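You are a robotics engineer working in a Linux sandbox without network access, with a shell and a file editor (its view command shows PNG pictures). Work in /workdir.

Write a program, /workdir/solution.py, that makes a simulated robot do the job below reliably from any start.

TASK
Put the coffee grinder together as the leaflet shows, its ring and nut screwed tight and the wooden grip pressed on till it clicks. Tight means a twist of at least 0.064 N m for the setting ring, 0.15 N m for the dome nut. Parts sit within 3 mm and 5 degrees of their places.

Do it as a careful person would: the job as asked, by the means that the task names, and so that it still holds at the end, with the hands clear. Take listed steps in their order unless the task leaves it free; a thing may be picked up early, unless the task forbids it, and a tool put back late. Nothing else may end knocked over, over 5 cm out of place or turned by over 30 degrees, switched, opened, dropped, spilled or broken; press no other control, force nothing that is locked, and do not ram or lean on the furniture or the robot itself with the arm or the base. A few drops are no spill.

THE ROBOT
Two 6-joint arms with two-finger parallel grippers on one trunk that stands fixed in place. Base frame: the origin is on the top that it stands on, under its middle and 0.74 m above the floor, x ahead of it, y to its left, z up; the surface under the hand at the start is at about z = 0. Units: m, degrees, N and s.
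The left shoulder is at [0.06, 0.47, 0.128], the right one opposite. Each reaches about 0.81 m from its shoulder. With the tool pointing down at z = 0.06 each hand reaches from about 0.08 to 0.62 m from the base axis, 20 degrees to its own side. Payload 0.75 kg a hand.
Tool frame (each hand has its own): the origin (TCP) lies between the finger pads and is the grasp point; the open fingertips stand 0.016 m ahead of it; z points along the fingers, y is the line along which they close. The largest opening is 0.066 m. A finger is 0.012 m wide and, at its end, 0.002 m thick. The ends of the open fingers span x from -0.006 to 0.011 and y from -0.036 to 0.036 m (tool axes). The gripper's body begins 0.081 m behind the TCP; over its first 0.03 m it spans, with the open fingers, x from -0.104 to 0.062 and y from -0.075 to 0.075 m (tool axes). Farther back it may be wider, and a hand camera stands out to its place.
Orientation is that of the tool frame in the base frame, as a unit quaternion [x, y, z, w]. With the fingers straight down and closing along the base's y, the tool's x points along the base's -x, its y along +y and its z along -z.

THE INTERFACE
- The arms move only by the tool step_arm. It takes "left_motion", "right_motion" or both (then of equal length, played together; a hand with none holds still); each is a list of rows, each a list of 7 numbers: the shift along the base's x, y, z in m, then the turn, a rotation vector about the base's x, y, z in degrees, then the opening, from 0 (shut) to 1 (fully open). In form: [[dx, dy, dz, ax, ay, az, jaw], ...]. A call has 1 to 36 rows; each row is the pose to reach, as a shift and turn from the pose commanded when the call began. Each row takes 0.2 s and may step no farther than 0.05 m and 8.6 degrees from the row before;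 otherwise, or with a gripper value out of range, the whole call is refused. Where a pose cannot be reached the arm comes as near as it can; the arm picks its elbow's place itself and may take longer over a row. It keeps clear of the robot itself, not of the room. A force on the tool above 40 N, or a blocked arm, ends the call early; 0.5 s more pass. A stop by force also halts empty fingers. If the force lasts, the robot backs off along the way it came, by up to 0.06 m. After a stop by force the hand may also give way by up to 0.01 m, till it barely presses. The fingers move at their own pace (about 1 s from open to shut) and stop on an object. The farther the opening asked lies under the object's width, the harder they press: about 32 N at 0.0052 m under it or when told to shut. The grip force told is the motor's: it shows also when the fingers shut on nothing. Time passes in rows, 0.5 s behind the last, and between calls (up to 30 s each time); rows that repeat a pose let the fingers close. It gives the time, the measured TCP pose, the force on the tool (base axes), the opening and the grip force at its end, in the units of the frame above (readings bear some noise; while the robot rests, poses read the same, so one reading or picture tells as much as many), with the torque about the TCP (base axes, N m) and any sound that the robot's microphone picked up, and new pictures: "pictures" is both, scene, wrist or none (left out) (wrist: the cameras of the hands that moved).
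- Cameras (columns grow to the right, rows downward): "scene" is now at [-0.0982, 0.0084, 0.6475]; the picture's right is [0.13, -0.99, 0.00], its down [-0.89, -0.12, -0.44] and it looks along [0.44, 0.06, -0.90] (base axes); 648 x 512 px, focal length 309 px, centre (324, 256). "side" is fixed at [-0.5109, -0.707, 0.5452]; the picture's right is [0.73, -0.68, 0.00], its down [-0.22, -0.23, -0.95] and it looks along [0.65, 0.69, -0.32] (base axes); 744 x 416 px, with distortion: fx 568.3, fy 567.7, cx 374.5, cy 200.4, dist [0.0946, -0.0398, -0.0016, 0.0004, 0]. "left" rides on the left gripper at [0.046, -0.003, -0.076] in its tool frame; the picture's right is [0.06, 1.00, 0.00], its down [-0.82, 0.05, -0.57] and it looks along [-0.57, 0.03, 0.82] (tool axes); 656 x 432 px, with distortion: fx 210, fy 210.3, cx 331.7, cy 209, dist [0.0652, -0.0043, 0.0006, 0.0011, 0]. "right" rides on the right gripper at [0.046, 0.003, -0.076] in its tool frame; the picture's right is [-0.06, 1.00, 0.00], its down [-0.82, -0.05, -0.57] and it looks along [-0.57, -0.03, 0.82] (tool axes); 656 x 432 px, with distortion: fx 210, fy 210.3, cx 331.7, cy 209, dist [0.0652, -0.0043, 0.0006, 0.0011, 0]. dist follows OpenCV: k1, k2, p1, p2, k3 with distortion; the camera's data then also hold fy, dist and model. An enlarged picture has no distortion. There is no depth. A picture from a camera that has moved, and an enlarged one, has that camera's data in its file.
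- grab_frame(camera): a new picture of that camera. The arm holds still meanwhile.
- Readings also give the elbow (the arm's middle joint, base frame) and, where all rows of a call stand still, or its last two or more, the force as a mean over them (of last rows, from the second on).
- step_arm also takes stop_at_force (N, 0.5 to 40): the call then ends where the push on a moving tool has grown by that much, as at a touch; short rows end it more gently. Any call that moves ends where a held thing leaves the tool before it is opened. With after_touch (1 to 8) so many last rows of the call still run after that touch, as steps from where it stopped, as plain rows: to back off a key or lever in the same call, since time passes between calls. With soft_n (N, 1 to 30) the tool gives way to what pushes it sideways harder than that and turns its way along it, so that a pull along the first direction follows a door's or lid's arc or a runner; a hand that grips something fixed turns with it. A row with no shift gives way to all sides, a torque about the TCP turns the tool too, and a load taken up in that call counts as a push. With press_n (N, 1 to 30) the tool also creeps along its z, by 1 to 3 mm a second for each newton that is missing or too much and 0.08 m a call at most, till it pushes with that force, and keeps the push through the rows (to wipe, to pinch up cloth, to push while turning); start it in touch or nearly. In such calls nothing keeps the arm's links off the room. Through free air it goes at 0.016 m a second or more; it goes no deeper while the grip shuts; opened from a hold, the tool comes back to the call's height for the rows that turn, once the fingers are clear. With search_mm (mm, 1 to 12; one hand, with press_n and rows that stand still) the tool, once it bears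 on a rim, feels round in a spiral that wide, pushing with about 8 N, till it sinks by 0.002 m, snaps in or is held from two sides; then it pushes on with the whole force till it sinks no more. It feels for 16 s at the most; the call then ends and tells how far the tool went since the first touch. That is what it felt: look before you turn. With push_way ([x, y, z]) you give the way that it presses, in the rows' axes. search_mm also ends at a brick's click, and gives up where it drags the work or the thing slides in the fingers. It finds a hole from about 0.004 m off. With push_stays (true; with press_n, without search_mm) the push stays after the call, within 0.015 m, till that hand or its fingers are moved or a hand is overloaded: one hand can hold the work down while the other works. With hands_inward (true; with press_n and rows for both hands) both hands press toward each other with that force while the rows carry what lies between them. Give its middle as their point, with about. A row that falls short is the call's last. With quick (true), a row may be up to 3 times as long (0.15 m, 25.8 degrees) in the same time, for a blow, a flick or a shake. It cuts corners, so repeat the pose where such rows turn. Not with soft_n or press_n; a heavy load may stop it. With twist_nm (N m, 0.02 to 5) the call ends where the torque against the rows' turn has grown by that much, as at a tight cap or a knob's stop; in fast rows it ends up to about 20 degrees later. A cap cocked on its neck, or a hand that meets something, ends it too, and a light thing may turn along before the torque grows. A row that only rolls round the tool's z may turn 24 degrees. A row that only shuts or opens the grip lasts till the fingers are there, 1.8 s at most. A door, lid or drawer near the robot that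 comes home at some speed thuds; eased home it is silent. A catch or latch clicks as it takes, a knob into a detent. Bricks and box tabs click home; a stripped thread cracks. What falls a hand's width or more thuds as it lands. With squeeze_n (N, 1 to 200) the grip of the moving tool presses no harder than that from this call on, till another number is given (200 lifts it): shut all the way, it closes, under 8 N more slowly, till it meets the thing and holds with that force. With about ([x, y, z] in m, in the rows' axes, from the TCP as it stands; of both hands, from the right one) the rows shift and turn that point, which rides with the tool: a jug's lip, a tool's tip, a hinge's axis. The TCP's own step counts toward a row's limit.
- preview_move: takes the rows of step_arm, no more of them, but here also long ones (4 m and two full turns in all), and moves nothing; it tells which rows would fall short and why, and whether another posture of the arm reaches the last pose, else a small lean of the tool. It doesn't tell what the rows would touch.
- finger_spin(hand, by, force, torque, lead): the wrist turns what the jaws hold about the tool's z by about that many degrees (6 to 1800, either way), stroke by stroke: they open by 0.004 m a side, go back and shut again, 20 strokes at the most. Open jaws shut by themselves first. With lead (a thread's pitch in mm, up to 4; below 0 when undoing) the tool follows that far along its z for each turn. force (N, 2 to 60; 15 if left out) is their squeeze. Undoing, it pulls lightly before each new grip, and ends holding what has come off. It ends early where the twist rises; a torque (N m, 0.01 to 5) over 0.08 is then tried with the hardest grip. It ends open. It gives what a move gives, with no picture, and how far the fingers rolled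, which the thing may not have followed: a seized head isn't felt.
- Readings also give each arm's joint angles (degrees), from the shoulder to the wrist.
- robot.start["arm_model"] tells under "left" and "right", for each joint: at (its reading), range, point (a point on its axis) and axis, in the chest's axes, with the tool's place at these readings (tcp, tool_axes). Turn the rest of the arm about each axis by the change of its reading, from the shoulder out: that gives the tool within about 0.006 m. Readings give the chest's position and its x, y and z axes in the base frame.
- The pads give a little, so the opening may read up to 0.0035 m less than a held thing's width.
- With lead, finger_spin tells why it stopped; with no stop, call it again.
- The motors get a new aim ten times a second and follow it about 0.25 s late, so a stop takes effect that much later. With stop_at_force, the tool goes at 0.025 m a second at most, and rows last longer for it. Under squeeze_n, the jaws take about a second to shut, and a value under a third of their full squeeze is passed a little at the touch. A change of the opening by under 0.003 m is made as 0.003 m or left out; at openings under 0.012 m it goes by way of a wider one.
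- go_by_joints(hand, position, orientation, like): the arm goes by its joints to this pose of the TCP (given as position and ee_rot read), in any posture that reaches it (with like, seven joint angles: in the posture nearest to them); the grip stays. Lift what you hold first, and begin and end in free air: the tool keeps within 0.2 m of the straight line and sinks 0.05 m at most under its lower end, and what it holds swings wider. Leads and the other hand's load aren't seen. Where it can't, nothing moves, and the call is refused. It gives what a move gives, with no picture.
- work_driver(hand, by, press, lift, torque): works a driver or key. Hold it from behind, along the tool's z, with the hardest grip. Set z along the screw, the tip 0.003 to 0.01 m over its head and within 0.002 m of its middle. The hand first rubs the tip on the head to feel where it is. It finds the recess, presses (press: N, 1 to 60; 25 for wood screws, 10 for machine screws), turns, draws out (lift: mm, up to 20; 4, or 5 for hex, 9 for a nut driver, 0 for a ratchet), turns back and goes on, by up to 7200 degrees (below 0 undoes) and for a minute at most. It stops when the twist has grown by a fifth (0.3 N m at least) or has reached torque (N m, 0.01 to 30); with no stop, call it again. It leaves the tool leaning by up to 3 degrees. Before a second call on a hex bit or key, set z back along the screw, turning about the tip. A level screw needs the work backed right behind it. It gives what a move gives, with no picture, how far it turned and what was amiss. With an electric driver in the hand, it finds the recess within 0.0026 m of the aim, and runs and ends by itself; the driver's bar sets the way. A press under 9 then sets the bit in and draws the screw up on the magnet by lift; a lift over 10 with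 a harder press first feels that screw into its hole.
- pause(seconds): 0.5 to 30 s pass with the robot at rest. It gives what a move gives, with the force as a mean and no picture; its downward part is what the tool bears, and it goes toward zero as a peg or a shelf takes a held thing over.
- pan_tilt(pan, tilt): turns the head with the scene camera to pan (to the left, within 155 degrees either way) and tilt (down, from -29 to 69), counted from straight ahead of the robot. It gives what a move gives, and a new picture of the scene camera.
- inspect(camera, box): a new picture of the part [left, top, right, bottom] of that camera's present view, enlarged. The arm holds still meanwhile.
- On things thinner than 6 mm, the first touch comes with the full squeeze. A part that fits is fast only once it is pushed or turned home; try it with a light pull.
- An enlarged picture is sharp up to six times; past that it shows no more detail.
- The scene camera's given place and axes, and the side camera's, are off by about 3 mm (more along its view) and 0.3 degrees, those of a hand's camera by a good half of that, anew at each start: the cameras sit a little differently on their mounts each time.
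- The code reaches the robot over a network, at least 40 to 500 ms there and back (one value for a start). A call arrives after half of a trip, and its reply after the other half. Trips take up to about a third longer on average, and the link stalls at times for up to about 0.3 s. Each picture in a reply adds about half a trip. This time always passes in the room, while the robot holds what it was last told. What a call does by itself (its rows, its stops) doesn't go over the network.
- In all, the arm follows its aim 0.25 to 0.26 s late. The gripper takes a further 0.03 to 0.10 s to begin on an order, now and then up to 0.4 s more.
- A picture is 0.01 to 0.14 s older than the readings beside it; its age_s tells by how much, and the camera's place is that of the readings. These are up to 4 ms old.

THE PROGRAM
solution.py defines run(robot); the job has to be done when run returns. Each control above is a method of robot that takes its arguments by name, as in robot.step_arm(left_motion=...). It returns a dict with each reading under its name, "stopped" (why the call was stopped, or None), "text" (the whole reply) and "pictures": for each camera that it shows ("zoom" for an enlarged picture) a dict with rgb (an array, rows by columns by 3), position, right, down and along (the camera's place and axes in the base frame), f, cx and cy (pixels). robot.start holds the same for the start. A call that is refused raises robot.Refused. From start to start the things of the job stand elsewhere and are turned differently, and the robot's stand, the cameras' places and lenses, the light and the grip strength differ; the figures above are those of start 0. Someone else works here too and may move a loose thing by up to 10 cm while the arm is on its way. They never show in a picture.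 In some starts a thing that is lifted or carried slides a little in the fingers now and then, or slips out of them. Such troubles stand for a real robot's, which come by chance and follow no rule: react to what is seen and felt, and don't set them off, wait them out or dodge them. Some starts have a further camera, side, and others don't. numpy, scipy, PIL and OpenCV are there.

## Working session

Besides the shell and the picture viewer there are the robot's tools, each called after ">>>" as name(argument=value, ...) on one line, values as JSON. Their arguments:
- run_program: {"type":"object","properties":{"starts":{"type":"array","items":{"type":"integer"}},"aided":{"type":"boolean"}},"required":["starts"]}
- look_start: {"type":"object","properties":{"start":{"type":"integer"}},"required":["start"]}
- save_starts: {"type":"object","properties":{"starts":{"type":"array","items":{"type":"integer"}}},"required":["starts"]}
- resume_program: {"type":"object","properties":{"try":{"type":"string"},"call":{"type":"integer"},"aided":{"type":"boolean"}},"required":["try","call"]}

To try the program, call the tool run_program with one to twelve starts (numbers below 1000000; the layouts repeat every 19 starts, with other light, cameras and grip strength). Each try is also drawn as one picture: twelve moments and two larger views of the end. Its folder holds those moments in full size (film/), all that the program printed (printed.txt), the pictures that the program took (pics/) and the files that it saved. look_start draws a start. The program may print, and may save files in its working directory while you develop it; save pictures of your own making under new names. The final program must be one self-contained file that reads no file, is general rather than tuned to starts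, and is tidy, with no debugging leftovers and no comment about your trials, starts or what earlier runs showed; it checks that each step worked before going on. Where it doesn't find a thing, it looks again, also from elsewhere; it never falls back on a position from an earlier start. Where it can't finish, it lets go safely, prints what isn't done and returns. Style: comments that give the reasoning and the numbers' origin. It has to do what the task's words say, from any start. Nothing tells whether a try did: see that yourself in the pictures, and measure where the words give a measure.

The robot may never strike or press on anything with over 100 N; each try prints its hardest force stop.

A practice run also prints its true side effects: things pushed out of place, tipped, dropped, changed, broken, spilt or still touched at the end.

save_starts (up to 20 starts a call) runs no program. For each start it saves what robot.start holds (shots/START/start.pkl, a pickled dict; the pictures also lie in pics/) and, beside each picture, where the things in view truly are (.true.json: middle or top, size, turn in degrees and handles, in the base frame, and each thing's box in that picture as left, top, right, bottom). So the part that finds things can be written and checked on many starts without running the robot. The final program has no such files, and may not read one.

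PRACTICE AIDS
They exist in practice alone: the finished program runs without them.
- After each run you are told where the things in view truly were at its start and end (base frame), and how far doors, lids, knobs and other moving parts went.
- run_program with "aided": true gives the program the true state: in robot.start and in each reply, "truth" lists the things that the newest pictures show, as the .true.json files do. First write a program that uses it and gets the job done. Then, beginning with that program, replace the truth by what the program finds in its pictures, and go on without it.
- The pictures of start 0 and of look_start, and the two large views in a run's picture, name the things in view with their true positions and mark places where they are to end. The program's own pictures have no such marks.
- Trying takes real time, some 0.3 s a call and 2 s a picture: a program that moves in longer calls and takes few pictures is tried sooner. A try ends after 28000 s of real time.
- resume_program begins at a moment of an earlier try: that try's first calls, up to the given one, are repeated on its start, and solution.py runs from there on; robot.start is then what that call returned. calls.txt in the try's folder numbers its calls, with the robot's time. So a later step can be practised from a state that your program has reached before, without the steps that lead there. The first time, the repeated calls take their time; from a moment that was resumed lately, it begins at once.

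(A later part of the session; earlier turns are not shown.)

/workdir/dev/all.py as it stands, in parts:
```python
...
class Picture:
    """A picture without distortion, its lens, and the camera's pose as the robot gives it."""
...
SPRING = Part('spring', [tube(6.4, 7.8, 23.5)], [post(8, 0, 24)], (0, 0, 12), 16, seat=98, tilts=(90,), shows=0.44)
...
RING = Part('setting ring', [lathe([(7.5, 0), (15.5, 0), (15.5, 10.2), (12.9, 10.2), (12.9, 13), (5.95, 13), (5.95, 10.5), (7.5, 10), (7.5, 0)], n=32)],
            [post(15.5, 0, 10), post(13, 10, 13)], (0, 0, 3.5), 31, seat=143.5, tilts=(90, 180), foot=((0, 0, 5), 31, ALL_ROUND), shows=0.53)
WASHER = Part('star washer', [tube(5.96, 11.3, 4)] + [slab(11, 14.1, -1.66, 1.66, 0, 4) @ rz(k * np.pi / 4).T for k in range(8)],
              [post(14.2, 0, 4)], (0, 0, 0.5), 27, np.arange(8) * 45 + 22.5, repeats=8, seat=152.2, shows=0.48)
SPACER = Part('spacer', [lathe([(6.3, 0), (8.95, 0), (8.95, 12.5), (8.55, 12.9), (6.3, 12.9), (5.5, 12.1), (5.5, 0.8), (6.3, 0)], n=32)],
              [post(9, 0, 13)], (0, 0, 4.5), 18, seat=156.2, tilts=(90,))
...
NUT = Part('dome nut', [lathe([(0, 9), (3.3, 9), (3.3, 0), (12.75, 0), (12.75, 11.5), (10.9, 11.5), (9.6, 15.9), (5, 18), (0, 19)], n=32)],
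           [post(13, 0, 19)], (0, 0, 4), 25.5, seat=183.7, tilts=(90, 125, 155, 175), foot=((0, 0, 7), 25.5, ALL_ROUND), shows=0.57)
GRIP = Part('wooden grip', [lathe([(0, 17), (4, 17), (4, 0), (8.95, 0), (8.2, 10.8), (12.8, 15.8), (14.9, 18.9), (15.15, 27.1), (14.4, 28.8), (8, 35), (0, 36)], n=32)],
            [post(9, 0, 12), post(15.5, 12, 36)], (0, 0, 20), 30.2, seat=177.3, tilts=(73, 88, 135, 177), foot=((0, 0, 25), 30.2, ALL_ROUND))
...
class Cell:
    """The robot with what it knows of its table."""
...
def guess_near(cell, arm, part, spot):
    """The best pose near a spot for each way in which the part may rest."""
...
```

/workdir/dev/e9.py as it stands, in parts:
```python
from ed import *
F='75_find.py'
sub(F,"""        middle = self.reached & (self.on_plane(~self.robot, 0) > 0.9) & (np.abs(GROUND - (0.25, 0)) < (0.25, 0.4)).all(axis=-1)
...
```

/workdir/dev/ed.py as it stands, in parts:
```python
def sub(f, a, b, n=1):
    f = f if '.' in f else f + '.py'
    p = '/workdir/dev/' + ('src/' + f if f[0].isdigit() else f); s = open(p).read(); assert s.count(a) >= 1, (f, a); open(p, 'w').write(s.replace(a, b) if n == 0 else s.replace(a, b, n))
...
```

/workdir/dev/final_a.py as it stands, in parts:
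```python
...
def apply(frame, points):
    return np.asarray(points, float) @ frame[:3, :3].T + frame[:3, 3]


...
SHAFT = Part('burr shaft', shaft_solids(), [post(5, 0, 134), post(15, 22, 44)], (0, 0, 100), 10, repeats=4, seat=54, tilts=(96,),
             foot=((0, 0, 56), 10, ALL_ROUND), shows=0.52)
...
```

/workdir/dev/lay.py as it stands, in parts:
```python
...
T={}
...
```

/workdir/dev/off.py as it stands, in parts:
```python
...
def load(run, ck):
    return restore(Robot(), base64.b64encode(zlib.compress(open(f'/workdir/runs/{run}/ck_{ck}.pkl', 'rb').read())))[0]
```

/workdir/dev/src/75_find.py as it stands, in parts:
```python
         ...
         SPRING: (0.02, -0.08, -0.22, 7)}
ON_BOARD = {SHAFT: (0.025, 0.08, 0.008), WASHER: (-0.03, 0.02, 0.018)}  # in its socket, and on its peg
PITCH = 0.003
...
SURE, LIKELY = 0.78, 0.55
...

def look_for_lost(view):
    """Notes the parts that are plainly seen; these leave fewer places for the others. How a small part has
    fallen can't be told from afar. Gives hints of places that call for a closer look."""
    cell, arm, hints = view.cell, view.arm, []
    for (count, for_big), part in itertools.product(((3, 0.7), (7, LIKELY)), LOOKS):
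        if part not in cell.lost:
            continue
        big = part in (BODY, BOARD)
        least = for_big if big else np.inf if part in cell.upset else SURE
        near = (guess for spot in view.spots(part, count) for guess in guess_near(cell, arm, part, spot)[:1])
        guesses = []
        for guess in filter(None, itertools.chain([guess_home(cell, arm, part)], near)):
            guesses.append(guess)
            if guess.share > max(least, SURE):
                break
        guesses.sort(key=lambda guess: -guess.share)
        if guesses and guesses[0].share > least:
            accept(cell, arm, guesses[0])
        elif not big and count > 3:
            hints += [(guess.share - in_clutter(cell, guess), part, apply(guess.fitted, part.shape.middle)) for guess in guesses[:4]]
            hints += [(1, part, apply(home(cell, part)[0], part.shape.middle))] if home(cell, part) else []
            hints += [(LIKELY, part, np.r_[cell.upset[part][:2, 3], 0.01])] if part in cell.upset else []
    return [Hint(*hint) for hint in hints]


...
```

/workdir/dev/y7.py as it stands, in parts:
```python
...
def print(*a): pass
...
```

```bash
cd /workdir/dev; ls ../runs | cut -c1-3 | uniq -c | tail -12 | tr '\n' ' '; sed -n 1,40p src/20_vis.py | head -60; cat > conf.py <<'EOF'
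# confusion of small parts in the head's enlarged pictures
import sys, glob, json, os, pickle
src = '\n\n'.join(open(f).read() for f in sorted(glob.glob('/workdir/dev/src/*.py')))
exec(compile(src, 'all.py', 'exec'))
from lay import T
cv2.setNumThreads(1)
class Robot:
    class Refused(Exception): pass
def loadpic(p):
    j = json.load(open(p)); j['rgb'] = cv2.imread(p[:-5] + '.png')[..., ::-1].copy(); return j
SMALL = [SPRING, SPACER, NUT, RING, GRIP, WASHER]
for run in sys.argv[1:]:
    k = int(run.split('start')[1]) % 19
    robot = Robot(); robot.start = pickle.load(open(f'/workdir/shots/{k}/start.pkl', 'rb')); cell = Cell(robot)
    pics = []
    for p in sorted(glob.glob(run + '/pics/*_zoom.json'))[:60]:
        j = json.load(open(p)); pos = np.array(j['position'])
        if pos[2] > 0.6 and abs(pos[1]) < 0.06 and pos[0] < 0: pics.append((p, j))
    for true in SMALL[:5]:
        if true.name not in T[k]: continue
        c = np.array(T[k][true.name]['centre'])
        if c[2] > true.height / 2 + 0.003: continue
        best = None
        for p, j in pics:
            r = c - j['position']; z = r @ j['along']
            u, v = j['f'] * (r @ j['right']) / z + j['cx'], j['f'] * (r @ j['down']) / z + j['cy']
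            d = np.hypot(u - 324, v - 256)
            if j['f'] > 1500 and d < 40 and (best is None or d < best[0]): best = d, p
        if not best: continue
        pic = Picture(loadpic(best[1])); cell.picture = lambda *a, **k: pic
        row = []
        for part in SMALL:
            g = guess_near(cell, None, part, c)
            row.append(f"{'*' if part is true else ' '}{part.name.split()[-1][:4]} {g[0].share:.2f}/{g[0].evidence:4.0f}" if g else '-')
        print(run.split('/')[-1], ' '.join(row), flush=True)
EOF
(python3 conf.py ../runs/038_start19[0-5] > /tmp/c1.txt 2>&1 & python3 conf.py ../runs/038_start19[6-9] ../runs/038_start20* > /tmp/c2.txt 2>&1; wait); cat /tmp/c1.txt /tmp/c2.txt
```

```text
     10 027      12 028      12 029       2 030      12 031       1 032      12 033      12 034      12 035      12 036       1 037      12 038 # ---------------------------------------------------------------------------------------------
# Shapes. Each solid is a stack of closed contours (mm) with equally many corners.
# ---------------------------------------------------------------------------------------------

def circle(radius, z, n=40):
    # The corners stand a little proud, so that the polygon's mean radius is the true one.
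    angle = np.arange(n) * 2 * np.pi / n
    radius = radius * (1 + (np.pi / n) ** 2 / 3)
    return np.column_stack([radius * np.cos(angle), radius * np.sin(angle), np.full(n, z)])


def lathe(profile, at=(0, 0, 0), n=40, axes=np.eye(3)):
    """A turned solid; the profile of (radius, z) runs outward, up and back in."""
    return np.array([circle(r, z, n) for r, z in profile]) @ axes.T + at


def level(outline, z):
    return np.column_stack([outline, np.full(len(outline), z)])


def slab(x0, x1, y0, y1, z0, z1, bevel=0.0):
    def outline(inset):
        return np.array([(x0 + inset, y0 + inset), (x1 - inset, y0 + inset), (x1 - inset, y1 - inset), (x0 + inset, y1 - inset)])
    middle = np.tile([(x0 + x1) / 2, (y0 + y1) / 2], (4, 1))
    sides = [(0, z0), (0, z1 - bevel), (bevel, z1)] if bevel else [(0, z0), (0, z1)]
    return np.array([level(middle, z0)] + [level(outline(i), z) for i, z in sides] + [level(middle, z1)])


def onto_square(outline, half):
    """For each corner of an outline the point of a square on the same ray from the middle."""
    return outline * half / np.abs(outline).max(axis=1, keepdims=True)


class Shape:
    """A mesh that knows which of its edges show in a picture."""

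    def __init__(self, *solids):
        corners, quads, edges, sides = [], [], [], []
        v0 = f0 = 0
        for solid in solids:
038_start190 *spri 0.87/  19  spac 0.69/  14  nut 0.42/ -12  ring 0.35/ -28  grip 0.29/ -14  wash 0.44/ -14
038_start190  spri 0.63/   4 *spac 0.92/  32  nut 0.40/ -13  ring 0.33/ -29  grip 0.40/  -8  wash 0.30/ -30
038_start190  spri 0.41/  -9  spac 0.45/ -11 *nut 0.88/  39  ring 0.51/  -7  grip 0.42/  -8  wash 0.40/ -22
038_start190  spri 0.36/ -11  spac 0.45/  -9  nut 0.51/  -4 *ring 0.87/  45  grip 0.74/  11  wash 0.35/ -26
038_start190  spri 0.22/ -24  spac 0.32/ -27  nut 0.32/ -29  ring 0.40/ -26 *grip 0.88/  21  wash 0.21/ -52
038_start191 *spri 0.97/  28  spac 0.72/  18  nut 0.44/ -11  ring 0.39/ -24  grip 0.31/ -16  wash 0.44/ -15
038_start191  spri 0.54/  -1 *spac 0.85/  32  nut 0.42/ -13  ring 0.30/ -39  grip 0.39/ -10  wash 0.32/ -34
038_start191  spri 0.40/ -10  spac 0.46/ -10 *nut 0.87/  35  ring 0.51/  -7  grip 0.56/   1  wash 0.44/ -16
038_start191  spri 0.41/ -13  spac 0.42/ -19  nut 0.50/  -8 *ring 0.93/  81  grip 0.88/  24  wash 0.39/ -30
038_start191  spri 0.27/ -20  spac 0.24/ -35  nut 0.31/ -28  ring 0.50/  -9 *grip 0.93/  26  wash 0.24/ -48
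038_start192 *spri 0.95/  32  spac 0.79/  31  nut 0.47/ -11  ring 0.35/ -39  grip 0.28/ -17  wash 0.39/ -25
038_start192  spri 0.39/ -11  spac 0.42/ -13 *nut 0.90/  35  ring 0.52/  -5  grip 0.47/  -5  wash 0.43/ -16
038_start192  spri 0.31/ -19  spac 0.35/ -27  nut 0.55/   1 *ring 0.91/  72  grip 0.96/  24  wash 0.34/ -36
038_start192  spri 0.25/ -24  spac 0.23/ -42  nut 0.36/ -26  ring 0.43/ -23 *grip 0.94/  25  wash 0.21/ -59
038_start193 *spri 0.95/  26  spac 0.78/  23  nut 0.45/ -10  ring 0.40/ -23  grip 0.29/ -16  wash 0.41/ -19
038_start193  spri 0.85/  24 *spac 0.94/  52  nut 0.48/  -9  ring 0.32/ -46  grip 0.23/ -19  wash 0.38/ -29
038_start193  spri 0.43/  -9  spac 0.50/  -7 *nut 0.84/  39  ring 0.60/  10  grip 0.52/  -2  wash 0.55/  -1
038_start193  spri 0.30/ -17  spac 0.35/ -21  nut 0.51/  -4 *ring 0.83/  46  grip 0.81/  16  wash 0.36/ -27
038_start193  spri 0.24/ -21  spac 0.32/ -27  nut 0.35/ -24  ring 0.43/ -20 *grip 0.94/  25  wash 0.25/ -46
038_start194 *spri 0.88/  20  spac 0.77/  22  nut 0.47/  -8  ring 0.40/ -22  grip 0.31/ -14  wash 0.48/  -9
038_start194  spri 0.65/   7 *spac 0.91/  43  nut 0.46/ -12  ring 0.34/ -37  grip 0.29/ -16  wash 0.36/ -29
038_start194  spri 0.40/  -9  spac 0.46/  -8 *nut 0.90/  31  ring 0.58/   4  grip 0.48/  -4  wash 0.44/ -13
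038_start194  spri 0.33/ -15  spac 0.36/ -23  nut 0.47/ -10 *ring 0.90/  60  grip 0.87/  20  wash 0.38/ -26
038_start194  spri 0.36/ -11  spac 0.30/ -23  nut 0.44/ -10  ring 0.54/  -1 *grip 0.90/  19  wash 0.25/ -38
038_start195  spri 0.66/   9 *spac 0.93/  52  nut 0.46/ -13  ring 0.31/ -49  grip 0.24/ -20  wash 0.31/ -42
038_start195  spri 0.40/ -12  spac 0.50/  -7 *nut 0.75/  27  ring 0.50/  -9  grip 0.48/  -5  wash 0.40/ -26
038_start195  spri 0.36/ -12  spac 0.41/ -14  nut 0.52/  -3 *ring 0.82/  41  grip 0.76/  13  wash 0.34/ -28
038_start195  spri 0.21/ -30  spac 0.23/ -47  nut 0.30/ -39  ring 0.42/ -27 *grip 0.93/  24  wash 0.19/ -66
038_start196 *spri 0.96/  33  spac 0.70/  21  nut 0.39/ -22  ring 0.32/ -47  grip 0.25/ -22  wash 0.35/ -35
038_start196  spri 0.48/  -5 *spac 0.89/  40  nut 0.37/ -21  ring 0.30/ -44  grip 0.30/ -17  wash 0.31/ -37
038_start196  spri 0.40/ -11  spac 0.46/ -12 *nut 0.91/  45  ring 0.48/ -12  grip 0.46/  -6  wash 0.45/ -16
038_start196  spri 0.28/ -21  spac 0.33/ -30  nut 0.43/ -16 *ring 0.80/  49  grip 0.83/  20  wash 0.31/ -41
038_start196  spri 0.23/ -27  spac 0.22/ -47  nut 0.28/ -39  ring 0.41/ -29 *grip 0.93/  27  wash 0.16/ -71
038_start197 *spri 0.95/  34  spac 0.77/  31  nut 0.45/ -14  ring 0.38/ -36  grip 0.27/ -23  wash 0.40/ -29
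038_start197  spri 0.43/  -9 *spac 0.82/  34  nut 0.38/ -22  ring 0.29/ -51  grip 0.31/ -19  wash 0.33/ -37
038_start197  spri 0.38/ -18  spac 0.48/ -11 *nut 0.87/  58  ring 0.56/   3  grip 0.52/  -2  wash 0.48/ -15
038_start197  spri 0.23/ -25  spac 0.24/ -38  nut 0.30/ -30 *ring 0.47/ -15  grip 0.43/  -9  wash 0.28/ -44
038_start197  spri 0.22/ -24  spac 0.26/ -33  nut 0.32/ -26  ring 0.44/ -17 *grip 0.92/  27  wash 0.23/ -50
038_start198 *spri 0.94/  32  spac 0.71/  21  nut 0.41/ -17  ring 0.39/ -30  grip 0.29/ -20  wash 0.38/ -28
038_start198  spri 0.59/   4 *spac 0.90/  59  nut 0.34/ -38  ring 0.27/ -69  grip 0.25/ -22  wash 0.31/ -51
038_start198  spri 0.40/ -13  spac 0.44/ -15 *nut 0.82/  39  ring 0.45/ -20  grip 0.41/ -11  wash 0.43/ -21
038_start198  spri 0.28/ -22  spac 0.32/ -29  nut 0.31/ -30  ring 0.45/ -19 *grip 0.93/  28  wash 0.22/ -56
038_start199 *spri 0.90/  27  spac 0.76/  26  nut 0.46/ -11  ring 0.42/ -24  grip 0.24/ -23  wash 0.44/ -18
038_start199  spri 0.47/  -6 *spac 0.86/  37  nut 0.36/ -22  ring 0.27/ -50  grip 0.34/ -15  wash 0.29/ -41
038_start199  spri 0.42/ -10  spac 0.41/ -18 *nut 0.86/  37  ring 0.51/  -8  grip 0.35/ -15  wash 0.41/ -22
038_start199  spri 0.33/ -16  spac 0.37/ -20  nut 0.52/  -3 *ring 0.89/  57  grip 0.76/  15  wash 0.36/ -28
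038_start199  spri 0.27/ -23  spac 0.25/ -42  nut 0.35/ -28  ring 0.39/ -32 *grip 0.93/  30  wash 0.23/ -58
038_start200 *spri 0.90/  26  spac 0.74/  23  nut 0.44/ -12  ring 0.40/ -27  grip 0.20/ -25  wash 0.40/ -23
038_start200  spri 0.48/  -5 *spac 0.85/  37  nut 0.39/ -20  ring 0.27/ -52  grip 0.34/ -16  wash 0.33/ -37
038_start200  spri 0.41/ -13  spac 0.53/  -3 *nut 0.90/  55  ring 0.49/ -14  grip 0.45/  -8  wash 0.48/ -14
038_start200  spri 0.28/ -22  spac 0.38/ -22  nut 0.42/ -18 *ring 0.79/  46  grip 0.77/  16  wash 0.28/ -46
038_start200  spri 0.23/ -26  spac 0.27/ -38  nut 0.29/ -37  ring 0.38/ -35 *grip 0.93/  29  wash 0.24/ -56
038_start201 *spri 0.93/  29  spac 0.74/  23  nut 0.45/ -12  ring 0.36/ -34  grip 0.26/ -21  wash 0.41/ -22
038_start201  spri 0.55/   0 *spac 0.88/  46  nut 0.40/ -22  ring 0.28/ -55  grip 0.25/ -22  wash 0.29/ -45
038_start201  spri 0.40/ -11  spac 0.39/ -20 *nut 0.82/  32  ring 0.46/ -17  grip 0.35/ -14  wash 0.40/ -24
038_start201  spri 0.28/ -21  spac 0.35/ -26  nut 0.44/ -15 *ring 0.81/  50  grip 0.78/  17  wash 0.31/ -39
038_start201  spri 0.24/ -22  spac 0.30/ -27  nut 0.31/ -27  ring 0.48/ -12 *grip 0.90/  25  wash 0.26/ -44
```

```bash
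cd /workdir/dev; cat src/80_steps.py
```

```text
# ---------------------------------------------------------------------------------------------
# The steps of the leaflet
# ---------------------------------------------------------------------------------------------

TAIL = 0.085  # from the crank's hub to its pin
# Where a part's aim lies at each try (mm, and degrees for a keyed part). The first two trust the pictures.
DITHER = [(0, 0, 0), (0, 0, 0), (1.5, 0, -1.5), (-0.8, 1.3, 1.5), (-0.8, -1.3, 3)]


def see_body(cell, arm):
    if not cell.look(arm, BODY) and not cell.look(None, BODY):
        cell.lose(BODY)
        raise Trouble('the body is not where it was')


def hold_fast(cell, arm):
    if not see_load(cell, arm):
        raise Trouble(f'the {arm.load} has turned in the fingers')


def put_drawer_in(cell):
    """The opening is only 1.4 mm wider than the drawer. So the drawer goes in askew, one corner
    first, is pushed against that side of the opening, and is straightened there."""
    if DRAWER in cell.mounted():
        return shut_drawer(cell)
    tell_front(cell)
    make_room(cell)
    arm, _ = fetch(cell, DRAWER, drawer_run(cell))
    back = pose((0, 0.0566, 0))

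    def aim(out, up=0.0, aside=0.0, skew=0.0):
        return drawer_at(cell, out, up) @ back @ pose((aside, 0, 0), rz(skew)) @ inv(back) @ inv(cell.belief.values[DRAWER])

    def standing_out():
        return (DRAWER.hold - apply(inv(drawer_at(cell, 0)) @ cell.frame_of(DRAWER), DRAWER.hold))[1]

    # The drawer's back is over the body's base plate from 98 mm out, and meets the opening at 86 mm.
    arm.travel(aim(0.105, 0.03))
    hold_fast(cell, arm)
    see_body(cell, arm)
    arm.line(aim(0.094, 0.008), speed=0.05)
    for side, further in ((1, 0), (-1, 0), (1, 1.5 * MM), (-1, 1.5 * MM)):
        hold_fast(cell, arm)
        skew, off = side * rad(8), side * (2.5 * MM + further)
        arm.line(aim(0.093, 0.5 * MM, -off, skew), speed=0.03, free=False)
        arm.settle(aim(0.093, 0.5 * MM, -off, skew), MM, (cell.belief.values[DRAWER] @ back)[:3, 3], 0.8 * MM, tries=3)
        for way in ((0.086, 0, -off, skew), (0.086, 0, off, skew), (0.084, 0, off, skew / 4), (0.078, 0, off / 2), (0.07, 0), (0.058, 0), (0.047, 0)):
            arm.line(aim(*way), speed=0.025, free=False)
            if standing_out() > way[0] + 0.006:
                break
        if standing_out() < 0.066:
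            break
        arm.line(aim(0.094, 0.003), speed=0.03, free=False)
        cell.belief.loosen(BODY, spread([1.5, 1.5, 0], [0, 0, 1.5]))
        see_body(cell, arm)
    else:
        raise Trouble('the drawer does not go into its opening')
    out = standing_out()
    cell.hand_over(DRAWER, BODY, spread(1, 1))
    cell.belief.put(DRAWER, inv(cell.frame_of(BODY)) @ drawer_at(cell, out), spread([0.6, 2, 1], [3, 0.5, 1]))
    arm.grip(WIDEST)
    arm.line(shifted(arm.tool(), UP * 0.035 - cell.frame_of(BODY)[:3, 1] * 0.03), speed=0.06)
    shut_drawer(cell)


def shut_drawer(cell):
    """Pushes on the knob with the fingertips nearly shut."""
    def standing_out():
        return -(inv(drawer_at(cell, 0)) @ cell.frame_of(DRAWER))[1, 3]

    options = []
    for arm, facing, lean in itertools.product(cell.arms, DRAWER.facings, rad(LEANS)):
        pusher = hand_at(np.array([0, -0.0625, 0.02]), facing, lean)
        frames = [drawer_at(cell, out, up) @ pusher for out, up in ((0, 0), (standing_out() + 0.01, 0), (standing_out() + 0.01, 0.03))]
        options.append((burden(cell, arm, frames, 0.005, (DRAWER,)) + abs(lean) + norm(gap(arm.tool(), frames[2])[3:]) / 2, arm, pusher))
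    cost, arm, pusher = min(options, key=lambda option: option[0])
    if cost == np.inf:
        raise Trouble('no hand can shut the drawer')
    make_way(cell, arm)
    arm.travel(drawer_at(cell, standing_out() + 0.012, 0.035) @ pusher, 0.005)
    arm.line(drawer_at(cell, standing_out() + 0.012) @ pusher, speed=0.06)
    for out in (0.025, 0.01, *np.arange(0.002, -0.012, -0.003)):
        if out < standing_out():
            arm.line(drawer_at(cell, out) @ pusher, speed=0.04, free=False)
            if arm.miss(drawer_at(cell, out) @ pusher) @ cell.frame_of(BODY)[:3, 1] < (-0.0035 if out < 0 else -0.008):
                break
    out = max(-(inv(drawer_at(cell, 0) @ pusher) @ arm.tool())[:3, 3] @ pusher[1, :3], 0)
    arm.line(drawer_at(cell, out + 0.012) @ pusher)
    arm.opening = WIDEST
    arm.line(drawer_at(cell, out + 0.04, 0.035) @ pusher)
    cell.belief.loosen(BODY, spread([1, 3, 0], [0, 0, 1.5], cell.frame_of(BODY)))
    cell.belief.put(DRAWER, inv(cell.frame_of(BODY)) @ drawer_at(cell, out), spread([0.6, 1.5, 0.3], 0.4))
    see_body(cell, arm)
    cell.look(arm, DRAWER)
    if standing_out() > 2.2 * MM:
        raise Trouble('the drawer is not shut')


def seat_of(cell, part, yaw, up=0.0):
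    """A part's pose on its way down to its seat. Up high it is centred on the shaft's tip, since the
    shaft may lean till the hopper holds it; lower down on the body's axis."""
    if part is GRIP:
        return pose(apply(cell.frame_of(CRANK), (TAIL, 0, 0.008)) + UP * up, rz(yaw))
    body = cell.frame_of(BODY)
    place = apply(body, (0, 0, part.seat + up))
    if SHAFT in cell.mounted():
        tip = apply(cell.frame_of(SHAFT), (0, 0, SHAFT.height))
        place[:2] += (tip - place)[:2] * np.clip((part.seat + up - HOPPER.seat) / 0.06, 0, 1)
    return pose(place, rz(yaw_of(cell.frame_of(SHAFT) if part is CRANK else body) + yaw))


def put_on(cell, part, mark=None, yaws=None, free=0.0, floor=-4 * MM, within=3 * MM):
    """Takes a part and lowers it onto its seat. The mark is the part by which it is aimed; it
    comes down by the height called free below the grinder's top before it can meet anything.
    Gives the arm, which still holds it."""
    clear = grinder_top(cell) - seat_of(cell, part, 0)[2, 3]
    goals = {yaw: [seat_of(cell, part, yaw, up) for up in (0, clear + 0.018)] for yaw in (part.yaws if yaws is None else yaws)}
    arm, yaw = fetch(cell, part, goals)
    play = {CRANK: rad(9), BURR: rad(2.5), HOPPER: rad(1.5)}.get(part, 0)

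    def aim(up, stray=(0, 0, 0)):
        stray = dither + stray
        return shifted(seat_of(cell, part, yaw + stray[2] * play, up), stray * [MM, MM, 0]) @ inv(cell.belief.values[part])

    def feel_around(up, radius):
        # The shaft swings between the pads instead of sliding that way, till its cone meets the ring
        # burr and levers the foot to the middle. For that the hand has to go four times as far.
        # The ring burr swings, too, when one of its lugs has caught on the body's top.
        across = unit(aim(0)[:3, 1] * (1, 1, 0))
        along = np.cross(UP, across) * {SHAFT: 4, BURR: 2}.get(part, 1)
        ring = [radius * (along * np.sin(angle) + across * np.cos(angle) + UP * np.sin(2 * angle) / 2) for angle in np.linspace(0, 2 * np.pi, 13)]
        arm.follow([arm.joints_for(aim(up, stray)) for stray in ring], free=False)

    # It first stops short of the axis, where the camera sees past the part.
    dither = np.zeros(3)
    hover = shifted(aim(clear + 0.016), -0.02 * aim(0)[:3, 0] * [1, 1, 0])
    arm.travel(hover if arm.reaches(hover) else aim(clear + 0.016))
    up = clear - free + 0.004
    for attempt, dither in enumerate(np.array(DITHER) * (0.4 if part is BURR else 1)):
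        hold_fast(cell, arm)
        see_body(cell, arm)
        if mark:
            see_crank(cell, arm) if mark is CRANK else cell.look(arm, mark)
        if part is SHAFT:  # the hand's camera looks along it and can't tell well how it hangs
            cell.look(None, SHAFT)
        if not attempt and free:
            arm.line(aim(clear + 0.008))
        arm.line(aim(up), speed=0.05, free=not attempt)
        arm.settle(aim(up), 0.7 * MM, cell.belief.values[part][:3, 3], tries=4)
        up = lower(cell, arm, aim, floor)
        for radius in (1.6, 2.6):
            if up > within:
                feel_around(up - 3 * MM, radius)
                up = lower(cell, arm, aim, floor)
        hold_fast(cell, arm)
        up = (cell.frame_of(part) - seat_of(cell, part, yaw))[2, 3]
        if up < within:
            return arm
        up = max(up + 0.006, (clear - free + 0.004) * (part in (BURR, SHAFT)))  # these two have to come right out
        arm.line(aim(up), speed=0.03, free=False)
        cell.belief.loosen(BODY, spread([0.5, 0.5, 0], [0, 0, 0.5]))
        if SHAFT in cell.mounted():
            cell.belief.loosen(SHAFT, spread(0, [0.3, 0.3, 10] if HOPPER in cell.mounted() else [1.5, 1.5, 10]))
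    raise Trouble(f'the {part} does not go down onto its seat')


def leave_on(cell, arm, shift=0.6, lean=0.6):
    """Lets a part go on its seat, which centres it to within so many mm and degrees, and sees that it stays."""
    part = arm.load
    let_go(cell, arm, BODY, max(grinder_top(cell), cell.frame_of(part)[2, 3] + part.height) + 0.012)
    seat = seat_of(cell, GRIP, 0, MM) if part is GRIP else cell.frame_of(BODY) @ pose(UP * part.seat, rz(yaw_of(cell.belief.values[part])))
    cell.belief.put(part, inv(cell.frame_of(BODY)) @ seat, spread([shift, shift, 0.7], [lean, lean, 3]))
    if not cell.look(arm, part, least=0.35) and not cell.look(None, part, least=0.35):
        cell.lose(part)
        raise Trouble(f'the {part} is not on its seat')


def put_burr_in(cell):
    leave_on(cell, put_on(cell, BURR, free=0.009, within=4.5 * MM))  # the fingertips may meet the top first


def put_shaft_in(cell):
    leave_on(cell, put_on(cell, SHAFT, BURR, rad(ALL_ROUND), free=0.019), lean=1.5)


def put_spring_on(cell):
    leave_on(cell, put_on(cell, SPRING, SHAFT), shift=1, lean=1.5)


def put_hopper_on(cell):
    leave_on(cell, put_on(cell, HOPPER, SHAFT, free=0.03), shift=0.4, lean=0.3)
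    cell.belief.put(SHAFT, pose(UP * SHAFT.seat, rz(yaw_of(cell.belief.values[SHAFT]))), spread(0.4, [0.25, 0.25, 15]))


def put_ring_on(cell):
    leave_on(cell, put_on(cell, RING, SHAFT))


def put_washer_on(cell):
    leave_on(cell, put_on(cell, WASHER, SHAFT))


def put_spacer_on(cell):
    leave_on(cell, put_on(cell, SPACER, SHAFT))


def put_crank_on(cell):
    """The crank has to point where the other hand can hold it for the nut. If none of the square's
    four ways does, the shaft is turned first."""
    def choices(turn):
        cranks = {yaw: seat_of(cell, CRANK, yaw - turn) for yaw in SHAFT.yaws}
        goals = {yaw: [crank, shifted(crank, UP * 0.035)] for yaw, crank in cranks.items() if stays_in_reach(cell, crank)}
        return [yaw for yaw, goal in goals.items() if any(burden(cell, arm, [each @ grasp for each in goal], CRANK.width + LOOSE, (CRANK,)) < 1.5
                                                          for (_, _, grasp), arm in itertools.product(grasps(CRANK), cell.arms))]

    arm = nearest_arm(cell)
    for _ in range(3):
        make_way(cell, arm)
        arm.travel(on_axis(arm, apply(cell.frame_of(SHAFT), (0, 0, SHAFT.height + 0.012)), 0) @ pose((-0.025, 0, 0)), WIDEST)
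        cell.belief.loosen(SHAFT, spread(0, [0, 0, 30]))
        see_body(cell, arm)
        cell.look(arm, SHAFT)
        yaws = choices(0)
        if yaws:
            arm = put_on(cell, CRANK, SHAFT, yaws, floor=-1 * MM)
            let_go(cell, arm, BODY, grinder_top(cell) + 0.02)
            return see_crank(cell, arm)
        turn = max(rad([45, 30, 60, 15, 75]), key=lambda turn: len(choices(turn)))
        flats = wrap(yaw_of(on_axis(arm, cell.frame_of(SHAFT)[:3, 3], 0)) - yaw_of(cell.frame_of(SHAFT)), np.pi / 2)
        spin(cell, arm, SHAFT, 0.118, flats, turn)
    raise Trouble('there is no way to put the crank on')


def see_crank(cell, arm):
    """The crank may swing round with the shaft. Till the nut is tight it may also droop by 13 degrees."""
    yaw = yaw_of(cell.belief.values[CRANK])
    play = 0.25 if NUT in cell.mounted() and cell.belief.values[NUT][2, 3] < NUT.seat - 0.005 else 1
    near, far = [(0, 8), (13, 8), (6, 8)], [(0, 30), (13, 30), (6, 90)]
    for least, guesses in ((0.6, near), (0.5, near + far), (0.42, near)):  # it is dark, and so may be what lies behind it
        for droop, swing in guesses:
            droop = rad(droop * play)
            cell.belief.put(CRANK, pose(UP * (CRANK.seat + 0.009 * droop), rz(yaw) @ ry(droop)),  # it tips over the spacer's rim
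                            spread([0.7, 0.7, play], [2 * play, 2.5 * play, swing], rz(yaw)))
            if cell.look(arm, CRANK, least):
                if GRIP in cell.mounted():
                    cell.belief.put(GRIP, inv(cell.frame_of(BODY)) @ seat_of(cell, GRIP, 0), spread(1, 1))
                return
    cell.belief.put(CRANK, pose(UP * CRANK.seat, rz(yaw)), spread(1, [2, 5, 30], rz(yaw)))
    raise Trouble('the crank is not seen on the shaft')


def put_nut_on(cell):
    leave_on(cell, put_on(cell, NUT, SHAFT), lean=1.5)


# Screwing

STROKE = rad(140)  # the last joint rolls this far to either side


def nearest_arm(cell):
    return min(cell.arms, key=lambda arm: norm(arm.shoulder - cell.frame_of(BODY)[:3, 3]))


def on_axis(arm, point, roll):
    """The tool pointing down with its tips at a point and its last joint at the given angle. The axis
    of that joint passes a millimetre beside the point, so that the part lies well on the pads."""
    frame = pose(point + UP * GRIP_POINT[2], ry(np.pi))
    return frame @ pose(axes=rz(roll - arm.side * arm.joints_for(frame)[5])) @ pose((-MM, 0, 0))


def spin(cell, arm, part, height, roll, angle):
    """Takes the shaft, or the nut on it, at a height on that part, and turns it gently clockwise with all that it carries."""
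    def aim(up, roll):
        return on_axis(arm, apply(cell.frame_of(part), UP * (height + up)), roll)

    arm.travel(aim(0.045, roll), part.width + LOOSE)
    see_body(cell, arm)
    cell.look(arm, part)
    arm.line(aim(0, roll), speed=0.05)
    arm.settle(aim(0, roll), MM, (0, 0, GRIP_POINT[2]), MM, tries=4)
    arm.grip(0, 15)
    arm.send([arm.command @ pose(axes=rz(each)) for each in angle * (1 - np.cos(np.linspace(0, np.pi, 4 + int(angle / rad(5))))) / 2])
    arm.grip(part.width + LOOSE)
    arm.line(aim(0.045, arm.roll()), speed=0.07)
    for each in {SHAFT, CRANK, NUT, GRIP} & {*cell.mounted()}:
        cell.belief.put(each, pose(axes=rz(-angle)) @ cell.belief.values[each], spread(0.5, [0.4, 0.4, 5]))


def wind(arm, tight):
    """One clockwise stroke. Tells whether the twist has come to the tight one."""
    width = arm.width()
    while arm.roll() < STROKE - rad(8):
        if arm.turn(STROKE - arm.roll(), twist_nm=0.08):
            break
        # That stop also comes by chance, so the twist is felt in small steps. Its readings scatter by 0.04 N m.
        twists = []
        while arm.roll() < STROKE + rad(15) and (len(twists) < 4 or max(twists[-3:]) > 0.08):
            arm.turn(rad(3))
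            twists.append(arm.twist())
            if np.sum(np.array(twists[-3:]) > tight) > 1:
                return True
            if arm.width() < width - 3 * MM:
                raise Trouble('the fingers have slipped off')
    return False


def screw_down(cell, arm, part, home, pitch, tight, squeeze):
    """Turns a part down its thread, stroke by stroke, till it is tight near the height called home.
    Its height is counted from the turns, which is finer than one picture tells it."""
    def aim(up, roll=-STROKE):
        return on_axis(arm, apply(cell.frame_of(part), part.hold + UP * up), roll)

    height = min(cell.belief.values[part][2, 3], part.seat)
    arm.travel(aim(grinder_top(cell) + 0.012 - cell.frame_of(part)[2, 3]), part.width + LOOSE)
    see_body(cell, arm)
    cell.look(arm, part)
    for _ in range(14):
        arm.line(aim(0), speed=0.05)
        arm.settle(aim(0), MM, (0, 0, GRIP_POINT[2]), MM, tries=4)
        arm.grip(0, squeeze)
        if abs(arm.width() - part.width + 1.5 * MM) > 4 * MM:
            raise Trouble(f'the fingers missed the {part}')
        arm.send([shifted(arm.command, -UP * 3 * MM)])  # the thread draws the part down
        is_tight = wind(arm, tight)
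        height = max(height - pitch * (arm.roll() + STROKE) / (2 * np.pi), home)
        arm.grip(part.width + LOOSE)
        arm.resume()
        # The open fingers roll back a little higher, since the hand sags meanwhile and might catch the crank.
        rolls = [arm.roll()] + [-STROKE] * (not is_tight)
        arm.follow(arm.between([arm.joints()] + [arm.joints_for(aim(3 * MM, roll)) for roll in rolls]))
        cell.belief.put(part, pose(UP * height), spread([0.5, 0.5, 0.3], 0.5))
        cell.look(arm, part, least=0.35)
        if is_tight and height < (home + part.seat) / 2:
            cell.belief.put(part, pose(UP * home), spread([0.5, 0.5, 0.4], 0.4))
            return
        if is_tight:
            arm.follow(arm.between([arm.joints(), arm.joints_for(aim(3 * MM))]))
    raise Trouble(f'the {part} does not come tight')


def rise(cell, arm):
    arm.line(shifted(arm.tool(), UP * (grinder_top(cell) + 0.015 - apply(arm.tool(), GRIP_POINT)[2])), speed=0.07)


def tighten_ring(cell):
    arm = nearest_arm(cell)
    make_way(cell, arm)
    screw_down(cell, arm, RING, 0.1392, 1.5 * MM, tight=0.14, squeeze=18)
    rise(cell, arm)


def best_hold(cell, crank):
    """How one hand can hold the crank's tail from the side while the other turns the nut over it.
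    Gives both arms and the holding tool's pose on the crank, or None."""
    options = []
    for turner, holder in itertools.permutations(cell.arms):
        rolls = [on_axis(turner, apply(cell.frame_of(BODY), UP * NUT.seat), roll) for roll in np.linspace(-STROKE, STROKE, 9)]
        cost = burden(cell, turner, [rolls[4], shifted(rolls[4], UP * 0.03)], NUT.width + LOOSE, PARTS)
        swept = np.concatenate([turner.balls(turner.joints_for(each), NUT.width + LOOSE)[-40:] for each in rolls])
        for lean, skew in itertools.product(rad([-70, 70, -60, -80]), rad([0, 15, -15, 30, -30])):
            hold = backed(hand_at(np.array([TAIL, 0, 0.004]), np.pi * (lean > 0) + skew, lean), -0.004)
            frames = [crank @ hold, shifted(crank @ hold, -UP * 0.02), backed(crank @ hold, 0.04)]
            total = cost + burden(cell, holder, frames, 0.04, (CRANK,)) + abs(skew)
            if total < np.inf:
                balls = holder.balls(holder.joints_for(frames[0]), 0.022)
                apart = np.min(norm(balls[:, None, :3] - swept[:, :3], axis=2) - balls[:, 3:] - swept[:, 3])
                options += [(total + max(0.03 - apart, 0) * 100, turner, holder, hold)] * bool(apart > 0.008)
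    return min(options, key=lambda option: option[0])[1:] if options else None


def stays_in_reach(cell, crank):
    """Whether the crank can be held even after it has crept round a little, as it does while it is loose."""
    return all(best_hold(cell, crank @ pose(axes=rz(turn))) for turn in rad([0, 15, -15]))


def level_crank(cell, turn=0.0):
    """The crank's pose without its droop, and after a clockwise turn."""
    return pose(apply(cell.frame_of(BODY), UP * CRANK.seat), rz(yaw_of(cell.frame_of(CRANK)) - turn))


def turn_crank(cell, angle):
    """Turns the crank by its nut; clockwise only, which can't loosen that."""
    arm, angle = nearest_arm(cell), min(angle, 2 * STROKE)
    make_way(cell, arm)
    spin(cell, arm, NUT, NUT.hold[2], -angle / 2, angle)
    arm.park()
    see_crank(cell, None)


def come_beside(arm, frame, opening):
    """With the hand held level the joints sag otherwise, so the first move may end a centimetre off."""
    arm.travel(frame, opening)
    arm.settle(frame, 3 * MM, height=3 * MM, tries=8)


def tighten_nut(cell):
    """The shaft turns freely, so the other hand holds the crank, level, against the twist."""
    for _ in range(4):
        if way := best_hold(cell, level_crank(cell)):
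            break
        turn_crank(cell, next((turn for turn in rad(np.arange(20, 360, 10)) if stays_in_reach(cell, level_crank(cell, turn))), rad(45)))
    else:
        raise Trouble('no hand can hold the crank')
    turner, holder, hold = way
    planned = level_crank(cell)

    def at_tail(crank):
        return shifted(planned @ hold, apply(crank, (TAIL, 0, 0.004)) - apply(planned, (TAIL, 0, 0.004)))

    make_way(cell, holder)
    come_beside(holder, backed(at_tail(cell.frame_of(CRANK)), 0.04), 0.04)
    see_crank(cell, holder)
    if norm(gap(planned, level_crank(cell))[3:]) > rad(15):
        raise Trouble('the crank has swung round')
    holder.line(at_tail(cell.frame_of(CRANK)), speed=0.05)
    holder.settle(at_tail(cell.frame_of(CRANK)), 2 * MM)
    holder.grip(0, 15)
    if not 0.016 < holder.width() < 0.025:
        raise Trouble('the fingers missed the crank')
    goal = at_tail(level_crank(cell))
    holder.line(goal, speed=0.04, free=False)
    holder.line(shifted(goal, -UP * holder.miss(goal)[2]), speed=0.04, free=False)
    cell.belief.put(CRANK, inv(cell.frame_of(BODY)) @ level_crank(cell), spread(0.7, [1, 2, 2]))
    screw_down(cell, turner, NUT, 0.1773, MM, tight=0.27, squeeze=200)
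    rise(cell, turner)
    holder.grip(0.04)
    holder.line(backed(holder.tool(), 0.04), speed=0.06)
    holder.park()


# The wooden grip

def swing_crank(cell, yaw):
    """Turns the crank to a direction on the body."""
    for _ in range(5):
        angle = (yaw_of(cell.belief.values[CRANK]) - yaw + rad(3)) % (2 * np.pi) - rad(3)
        if angle < rad(3):
            return
        turn_crank(cell, angle)
    raise Trouble('the crank does not stay where it is turned to')


def best_pinch(cell, crank):
    """How a hand can come from the side, with one finger over the grip and one under the crank.
    Gives the cost, the arm and the tool's pose on the crank."""
    options = []
    for arm, skew, side, rise in itertools.product(cell.arms, rad(np.arange(-90, 91, 15)), (1, -1), rad([0, 8])):
        axes = rz(np.pi + skew) @ ry(np.pi / 2 + rise) @ rz(side * np.pi / 2)
        pinch = pose((TAIL, 0, 0.0225) - axes @ (GRIP_POINT - (0, 0, 0.004)), axes)
        cost = burden(cell, arm, [crank @ backed(pinch, away) for away in (0, 0.025, 0.05)], WIDEST, (CRANK, GRIP))
        options.append((cost + abs(skew) / 3 + 4 * rise, arm, pinch))
    return min(options, key=lambda option: option[0])


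def put_grip_on(cell):
    """First the crank is turned, if need be, to where the grip can be put on and pressed."""
    def cost(turn):
        crank = level_crank(cell, turn)
        goals = {yaw: [crank @ pose((TAIL, 0, up), rz(yaw)) for up in (0.008, 0.045)] for yaw in GRIP.yaws}
        pinch = best_pinch(cell, crank)[0]
        return pinch + 1.5 * (turn > 0) + (0 if pinch < np.inf and best_way(cell, GRIP, goals, (CRANK,)) else 3)

    turn = min(rad(np.arange(0, 360, 30)), key=cost) if cost(0) > 1.5 else 0
    swing_crank(cell, yaw_of(cell.belief.values[CRANK]) - turn)
    cell.snaps = 0
    arm = put_on(cell, GRIP, CRANK, floor=-1 * MM, within=4.5 * MM)
    cell.belief.loosen(CRANK, spread(0, [0, 0, 8]))  # a grip that misses the pin pushes it aside, by 12 mm
    if not cell.snaps and cell.look(arm, CRANK) and norm(gap(cell.frame_of(GRIP), seat_of(cell, GRIP, 0))[:2]) > 7 * MM:
        raise Trouble('the grip has gone down beside the pin')
    leave_on(cell, arm, shift=1, lean=1.5)


def press_grip(cell):
    """The grip and the crank's tail are squeezed together, so that the press doesn't tip the grinder."""
    if cell.snaps:
        return
    cost, arm, pinch = best_pinch(cell, level_crank(cell))
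    if cost == np.inf:
        raise Trouble('no hand can press the grip')
    make_way(cell, arm)
    come_beside(arm, backed(cell.frame_of(CRANK) @ pinch, 0.05), WIDEST)
    see_crank(cell, arm)
    arm.line(cell.frame_of(CRANK) @ pinch, speed=0.05)
    arm.settle(cell.frame_of(CRANK) @ pinch, 1.5 * MM)
    arm.grip(0)
    arm.send([arm.command] * 3)
    arm.grip(WIDEST)
    arm.line(backed(arm.tool(), 0.05), speed=0.06)
    see_crank(cell, arm)
    if not cell.snaps:
        raise Trouble('the grip has not clicked')


def finish(cell):
    """Turns the crank as in the leaflet's last picture, and sees that the parts which show are in place."""
    swing_crank(cell, 0)
    make_way(cell)
    see_body(cell, None)
    missing = [str(part) for part in (HOPPER, NUT, GRIP) if not cell.look(None, part, least=0.35)]
    if missing:
        raise Trouble(f'the {" and the ".join(missing)} cannot be seen in place')


# Each step with the part that it puts on, if any.
STEPS = [('drawer in', put_drawer_in, None), ('ring burr in', put_burr_in, BURR), ('shaft in', put_shaft_in, SHAFT),
         ('spring on', put_spring_on, SPRING), ('hopper on', put_hopper_on, HOPPER), ('setting ring on', put_ring_on, RING),
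         ('setting ring tight', tighten_ring, None), ('washer on', put_washer_on, WASHER), ('spacer on', put_spacer_on, SPACER),
         ('crank on', put_crank_on, CRANK), ('dome nut on', put_nut_on, NUT), ('dome nut tight', tighten_nut, None),
         ('wooden grip on', put_grip_on, GRIP), ('wooden grip pressed', press_grip, None), ('last check', finish, None)]
```

```bash
cd /workdir/dev; cat ed.py; python3 - <<'EOF'
from ed import *
sub('75_find.py','''ON_BOARD = {SHAFT:''','''ALIKE = {SPRING: SPACER, SPACER: SPRING, GRIP: RING}  # from above, the outline of the first also fits on the second
ON_BOARD = {SHAFT:''')
sub('75_find.py','''def look_for_lost(view):''','''def is_its_like(cell, arm, guess):
    """Whether a guess has caught another lost part, which fits better there and explains more edges."""
    other = ALIKE.get(guess.part)
    if other not in cell.lost or guess.share < LIKELY:
        return False
    rivals = guess_near(cell, arm, other, apply(guess.fitted, guess.part.shape.middle))
    return any(rival.share - guess.share + (rival.evidence - guess.evidence) / 200 > 0 for rival in rivals)


def look_for_lost(view):''')
sub('75_find.py','''for guess in guess_near(cell, arm, part, spot)[:1])
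''','''for guess in guess_near(cell, arm, part, spot)[:1]
                if not is_its_like(cell, arm, guess))
''')
EOF
grep -n "is_its_like" -A1 src/75_find.py; cat lay.py | head -30
```

```text
def sub(f, a, b, n=1):
    f = f if '.' in f else f + '.py'
    p = '/workdir/dev/' + ('src/' + f if f[0].isdigit() else f); s = open(p).read(); assert s.count(a) >= 1, (f, a); open(p, 'w').write(s.replace(a, b) if n == 0 else s.replace(a, b, n))
def cut(f, start, end, new):
    f = f if '.' in f else f + '.py'
    p = '/workdir/dev/' + ('src/' + f if f[0].isdigit() else f); s = open(p).read(); i = s.index(start); j = s.index(end, i + 1) if end else len(s); open(p, 'w').write(s[:i] + new + s[j:])
206:def is_its_like(cell, arm, guess):
207-    """Whether a guess has caught another lost part, which fits better there and explains more edges."""
--
225:                if not is_its_like(cell, arm, guess))
226-        guesses = []
import json,glob,numpy as np
T={}
for k in range(19):
    d={}
    for f in glob.glob(f'/workdir/shots/{k}/pics/*.true.json'):
        j=json.load(open(f)); j=j if isinstance(j,list) else j.get('things',j)
        for t in j: d[t['name']]=t
    T[k]=d
if __name__=='__main__':
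    N=['grinder body','grounds drawer','ring burr','burr shaft','spring','copper hopper','setting ring','star washer','spacer','crank','dome nut','wooden grip']
    print('   '+' '.join(f'{n[-7:]:>9s}' for n in N))
    for k,d in T.items():
        print(f'{k:2d} '+' '.join(('%4.2f/%4.2f'%tuple(np.hypot(d[n]['centre'][0]-0.06,d[n]['centre'][1]-s) for s in (0.47,-0.47))).replace('0.','.').rjust(9) if n in d else ' '*9 for n in N), d['grinder body']['centre'][:2],d['grinder body']['yaw'])
    import cv2
    im=np.full((4*420,5*300,3),255,np.uint8)
    for k,d in T.items():
        o=np.array([(k%5)*300,(k//5)*420]); 
        P=lambda p:tuple(np.round(o+[p[0]*420+10,(0.66-p[1])*400]).astype(int))
        cv2.putText(im,str(k),tuple(o+[270,20]),0,0.6,(0,0,0))
        cv2.rectangle(im,tuple(o),tuple(o+[299,419]),(200,200,200))
        cv2.circle(im,P((0,0)),20,(0,0,0)); cv2.circle(im,P((0.06,0.47)),30,(0,0,0))
        for n,t in d.items():
            if 'size' not in t: continue
            a=np.radians(t['yaw']); R=np.array([[np.cos(a),-np.sin(a)],[np.sin(a),np.cos(a)]]); s=np.array(t['size'][:2])/2; c=np.array(t['centre'][:2])
            if c[1]<-0.38: continue
            col={'grinder body':(0,0,160),'grounds drawer':(0,150,200),'copper hopper':(0,80,255),'ring burr':(90,90,90),'parts board':(0,180,0),'crank':(200,0,0),'burr shaft':(200,0,200)}.get(n,(0,0,0))
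            cv2.polylines(im,[np.array([P(c+R@(s*u)) for u in ((1,1),(1,-1),(-1,-1),(-1,1))])],True,col)
            if n=='grinder body': cv2.arrowedLine(im,P(c),P(c+R@[0,-0.17]),col)
            if n in('spring','setting ring','spacer','dome nut','wooden grip','star washer'): cv2.putText(im,{'spring':'sp','setting ring':'R','spacer':'c','dome nut':'N','wooden grip':'G','star washer':'w'}[n],P(c+[0.015,0]),0,0.35,(0,0,0))
    cv2.imwrite('/workdir/pics/lay.png',im)
```

```bash
cd /workdir/dev; python3 - <<'EOF'
s=open('conf.py').read()
i=s.index("        row = []")
s=s[:i]+'''        for part in ALIKE:
            if part is not true and ALIKE[part] is not true: continue
            g = guess_near(cell, None, part, c)
            if not g: continue
            like = is_its_like(cell, None, g[0])
            bad = like if part is true else (not like and g[0].share >= LIKELY)
            print('BAD' if bad else 'ok', run.split('/')[-1], true.name, '<-', part.name, f'{g[0].share:.2f}', like, flush=True)
'''
open('conf2.py','w').write(s)
EOF
(python3 conf2.py ../runs/03[13]_start* ../runs/038_start* ../runs/028_start* > /tmp/c1.txt 2>&1 & python3 conf2.py ../runs/03[456]_start* ../runs/029_start* > /tmp/c2.txt 2>&1; wait); cat /tmp/c1.txt /tmp/c2.txt | cut -d' ' -f1 | sort | uniq -c; grep -hv "^ok" /tmp/c1.txt /tmp/c2.txt | head -20; grep -h "True" /tmp/c1.txt /tmp/c2.txt | awk '{ if ($(NF-1)>0.78) print $3,$4,$5,$6,$7}' | cut -c1-14 | sort | uniq -c
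```

```text
      4 BAD
    475 ok
BAD 031_start89 spring <- spacer 0.71 False
BAD 036_start184 spring <- spacer 0.72 False
BAD 029_start70 spring <- spring 0.71 True
BAD 029_start70 spring <- spacer 0.72 False
     40 setting ring <
      3 spacer <- spri
     14 spring <- spac
```

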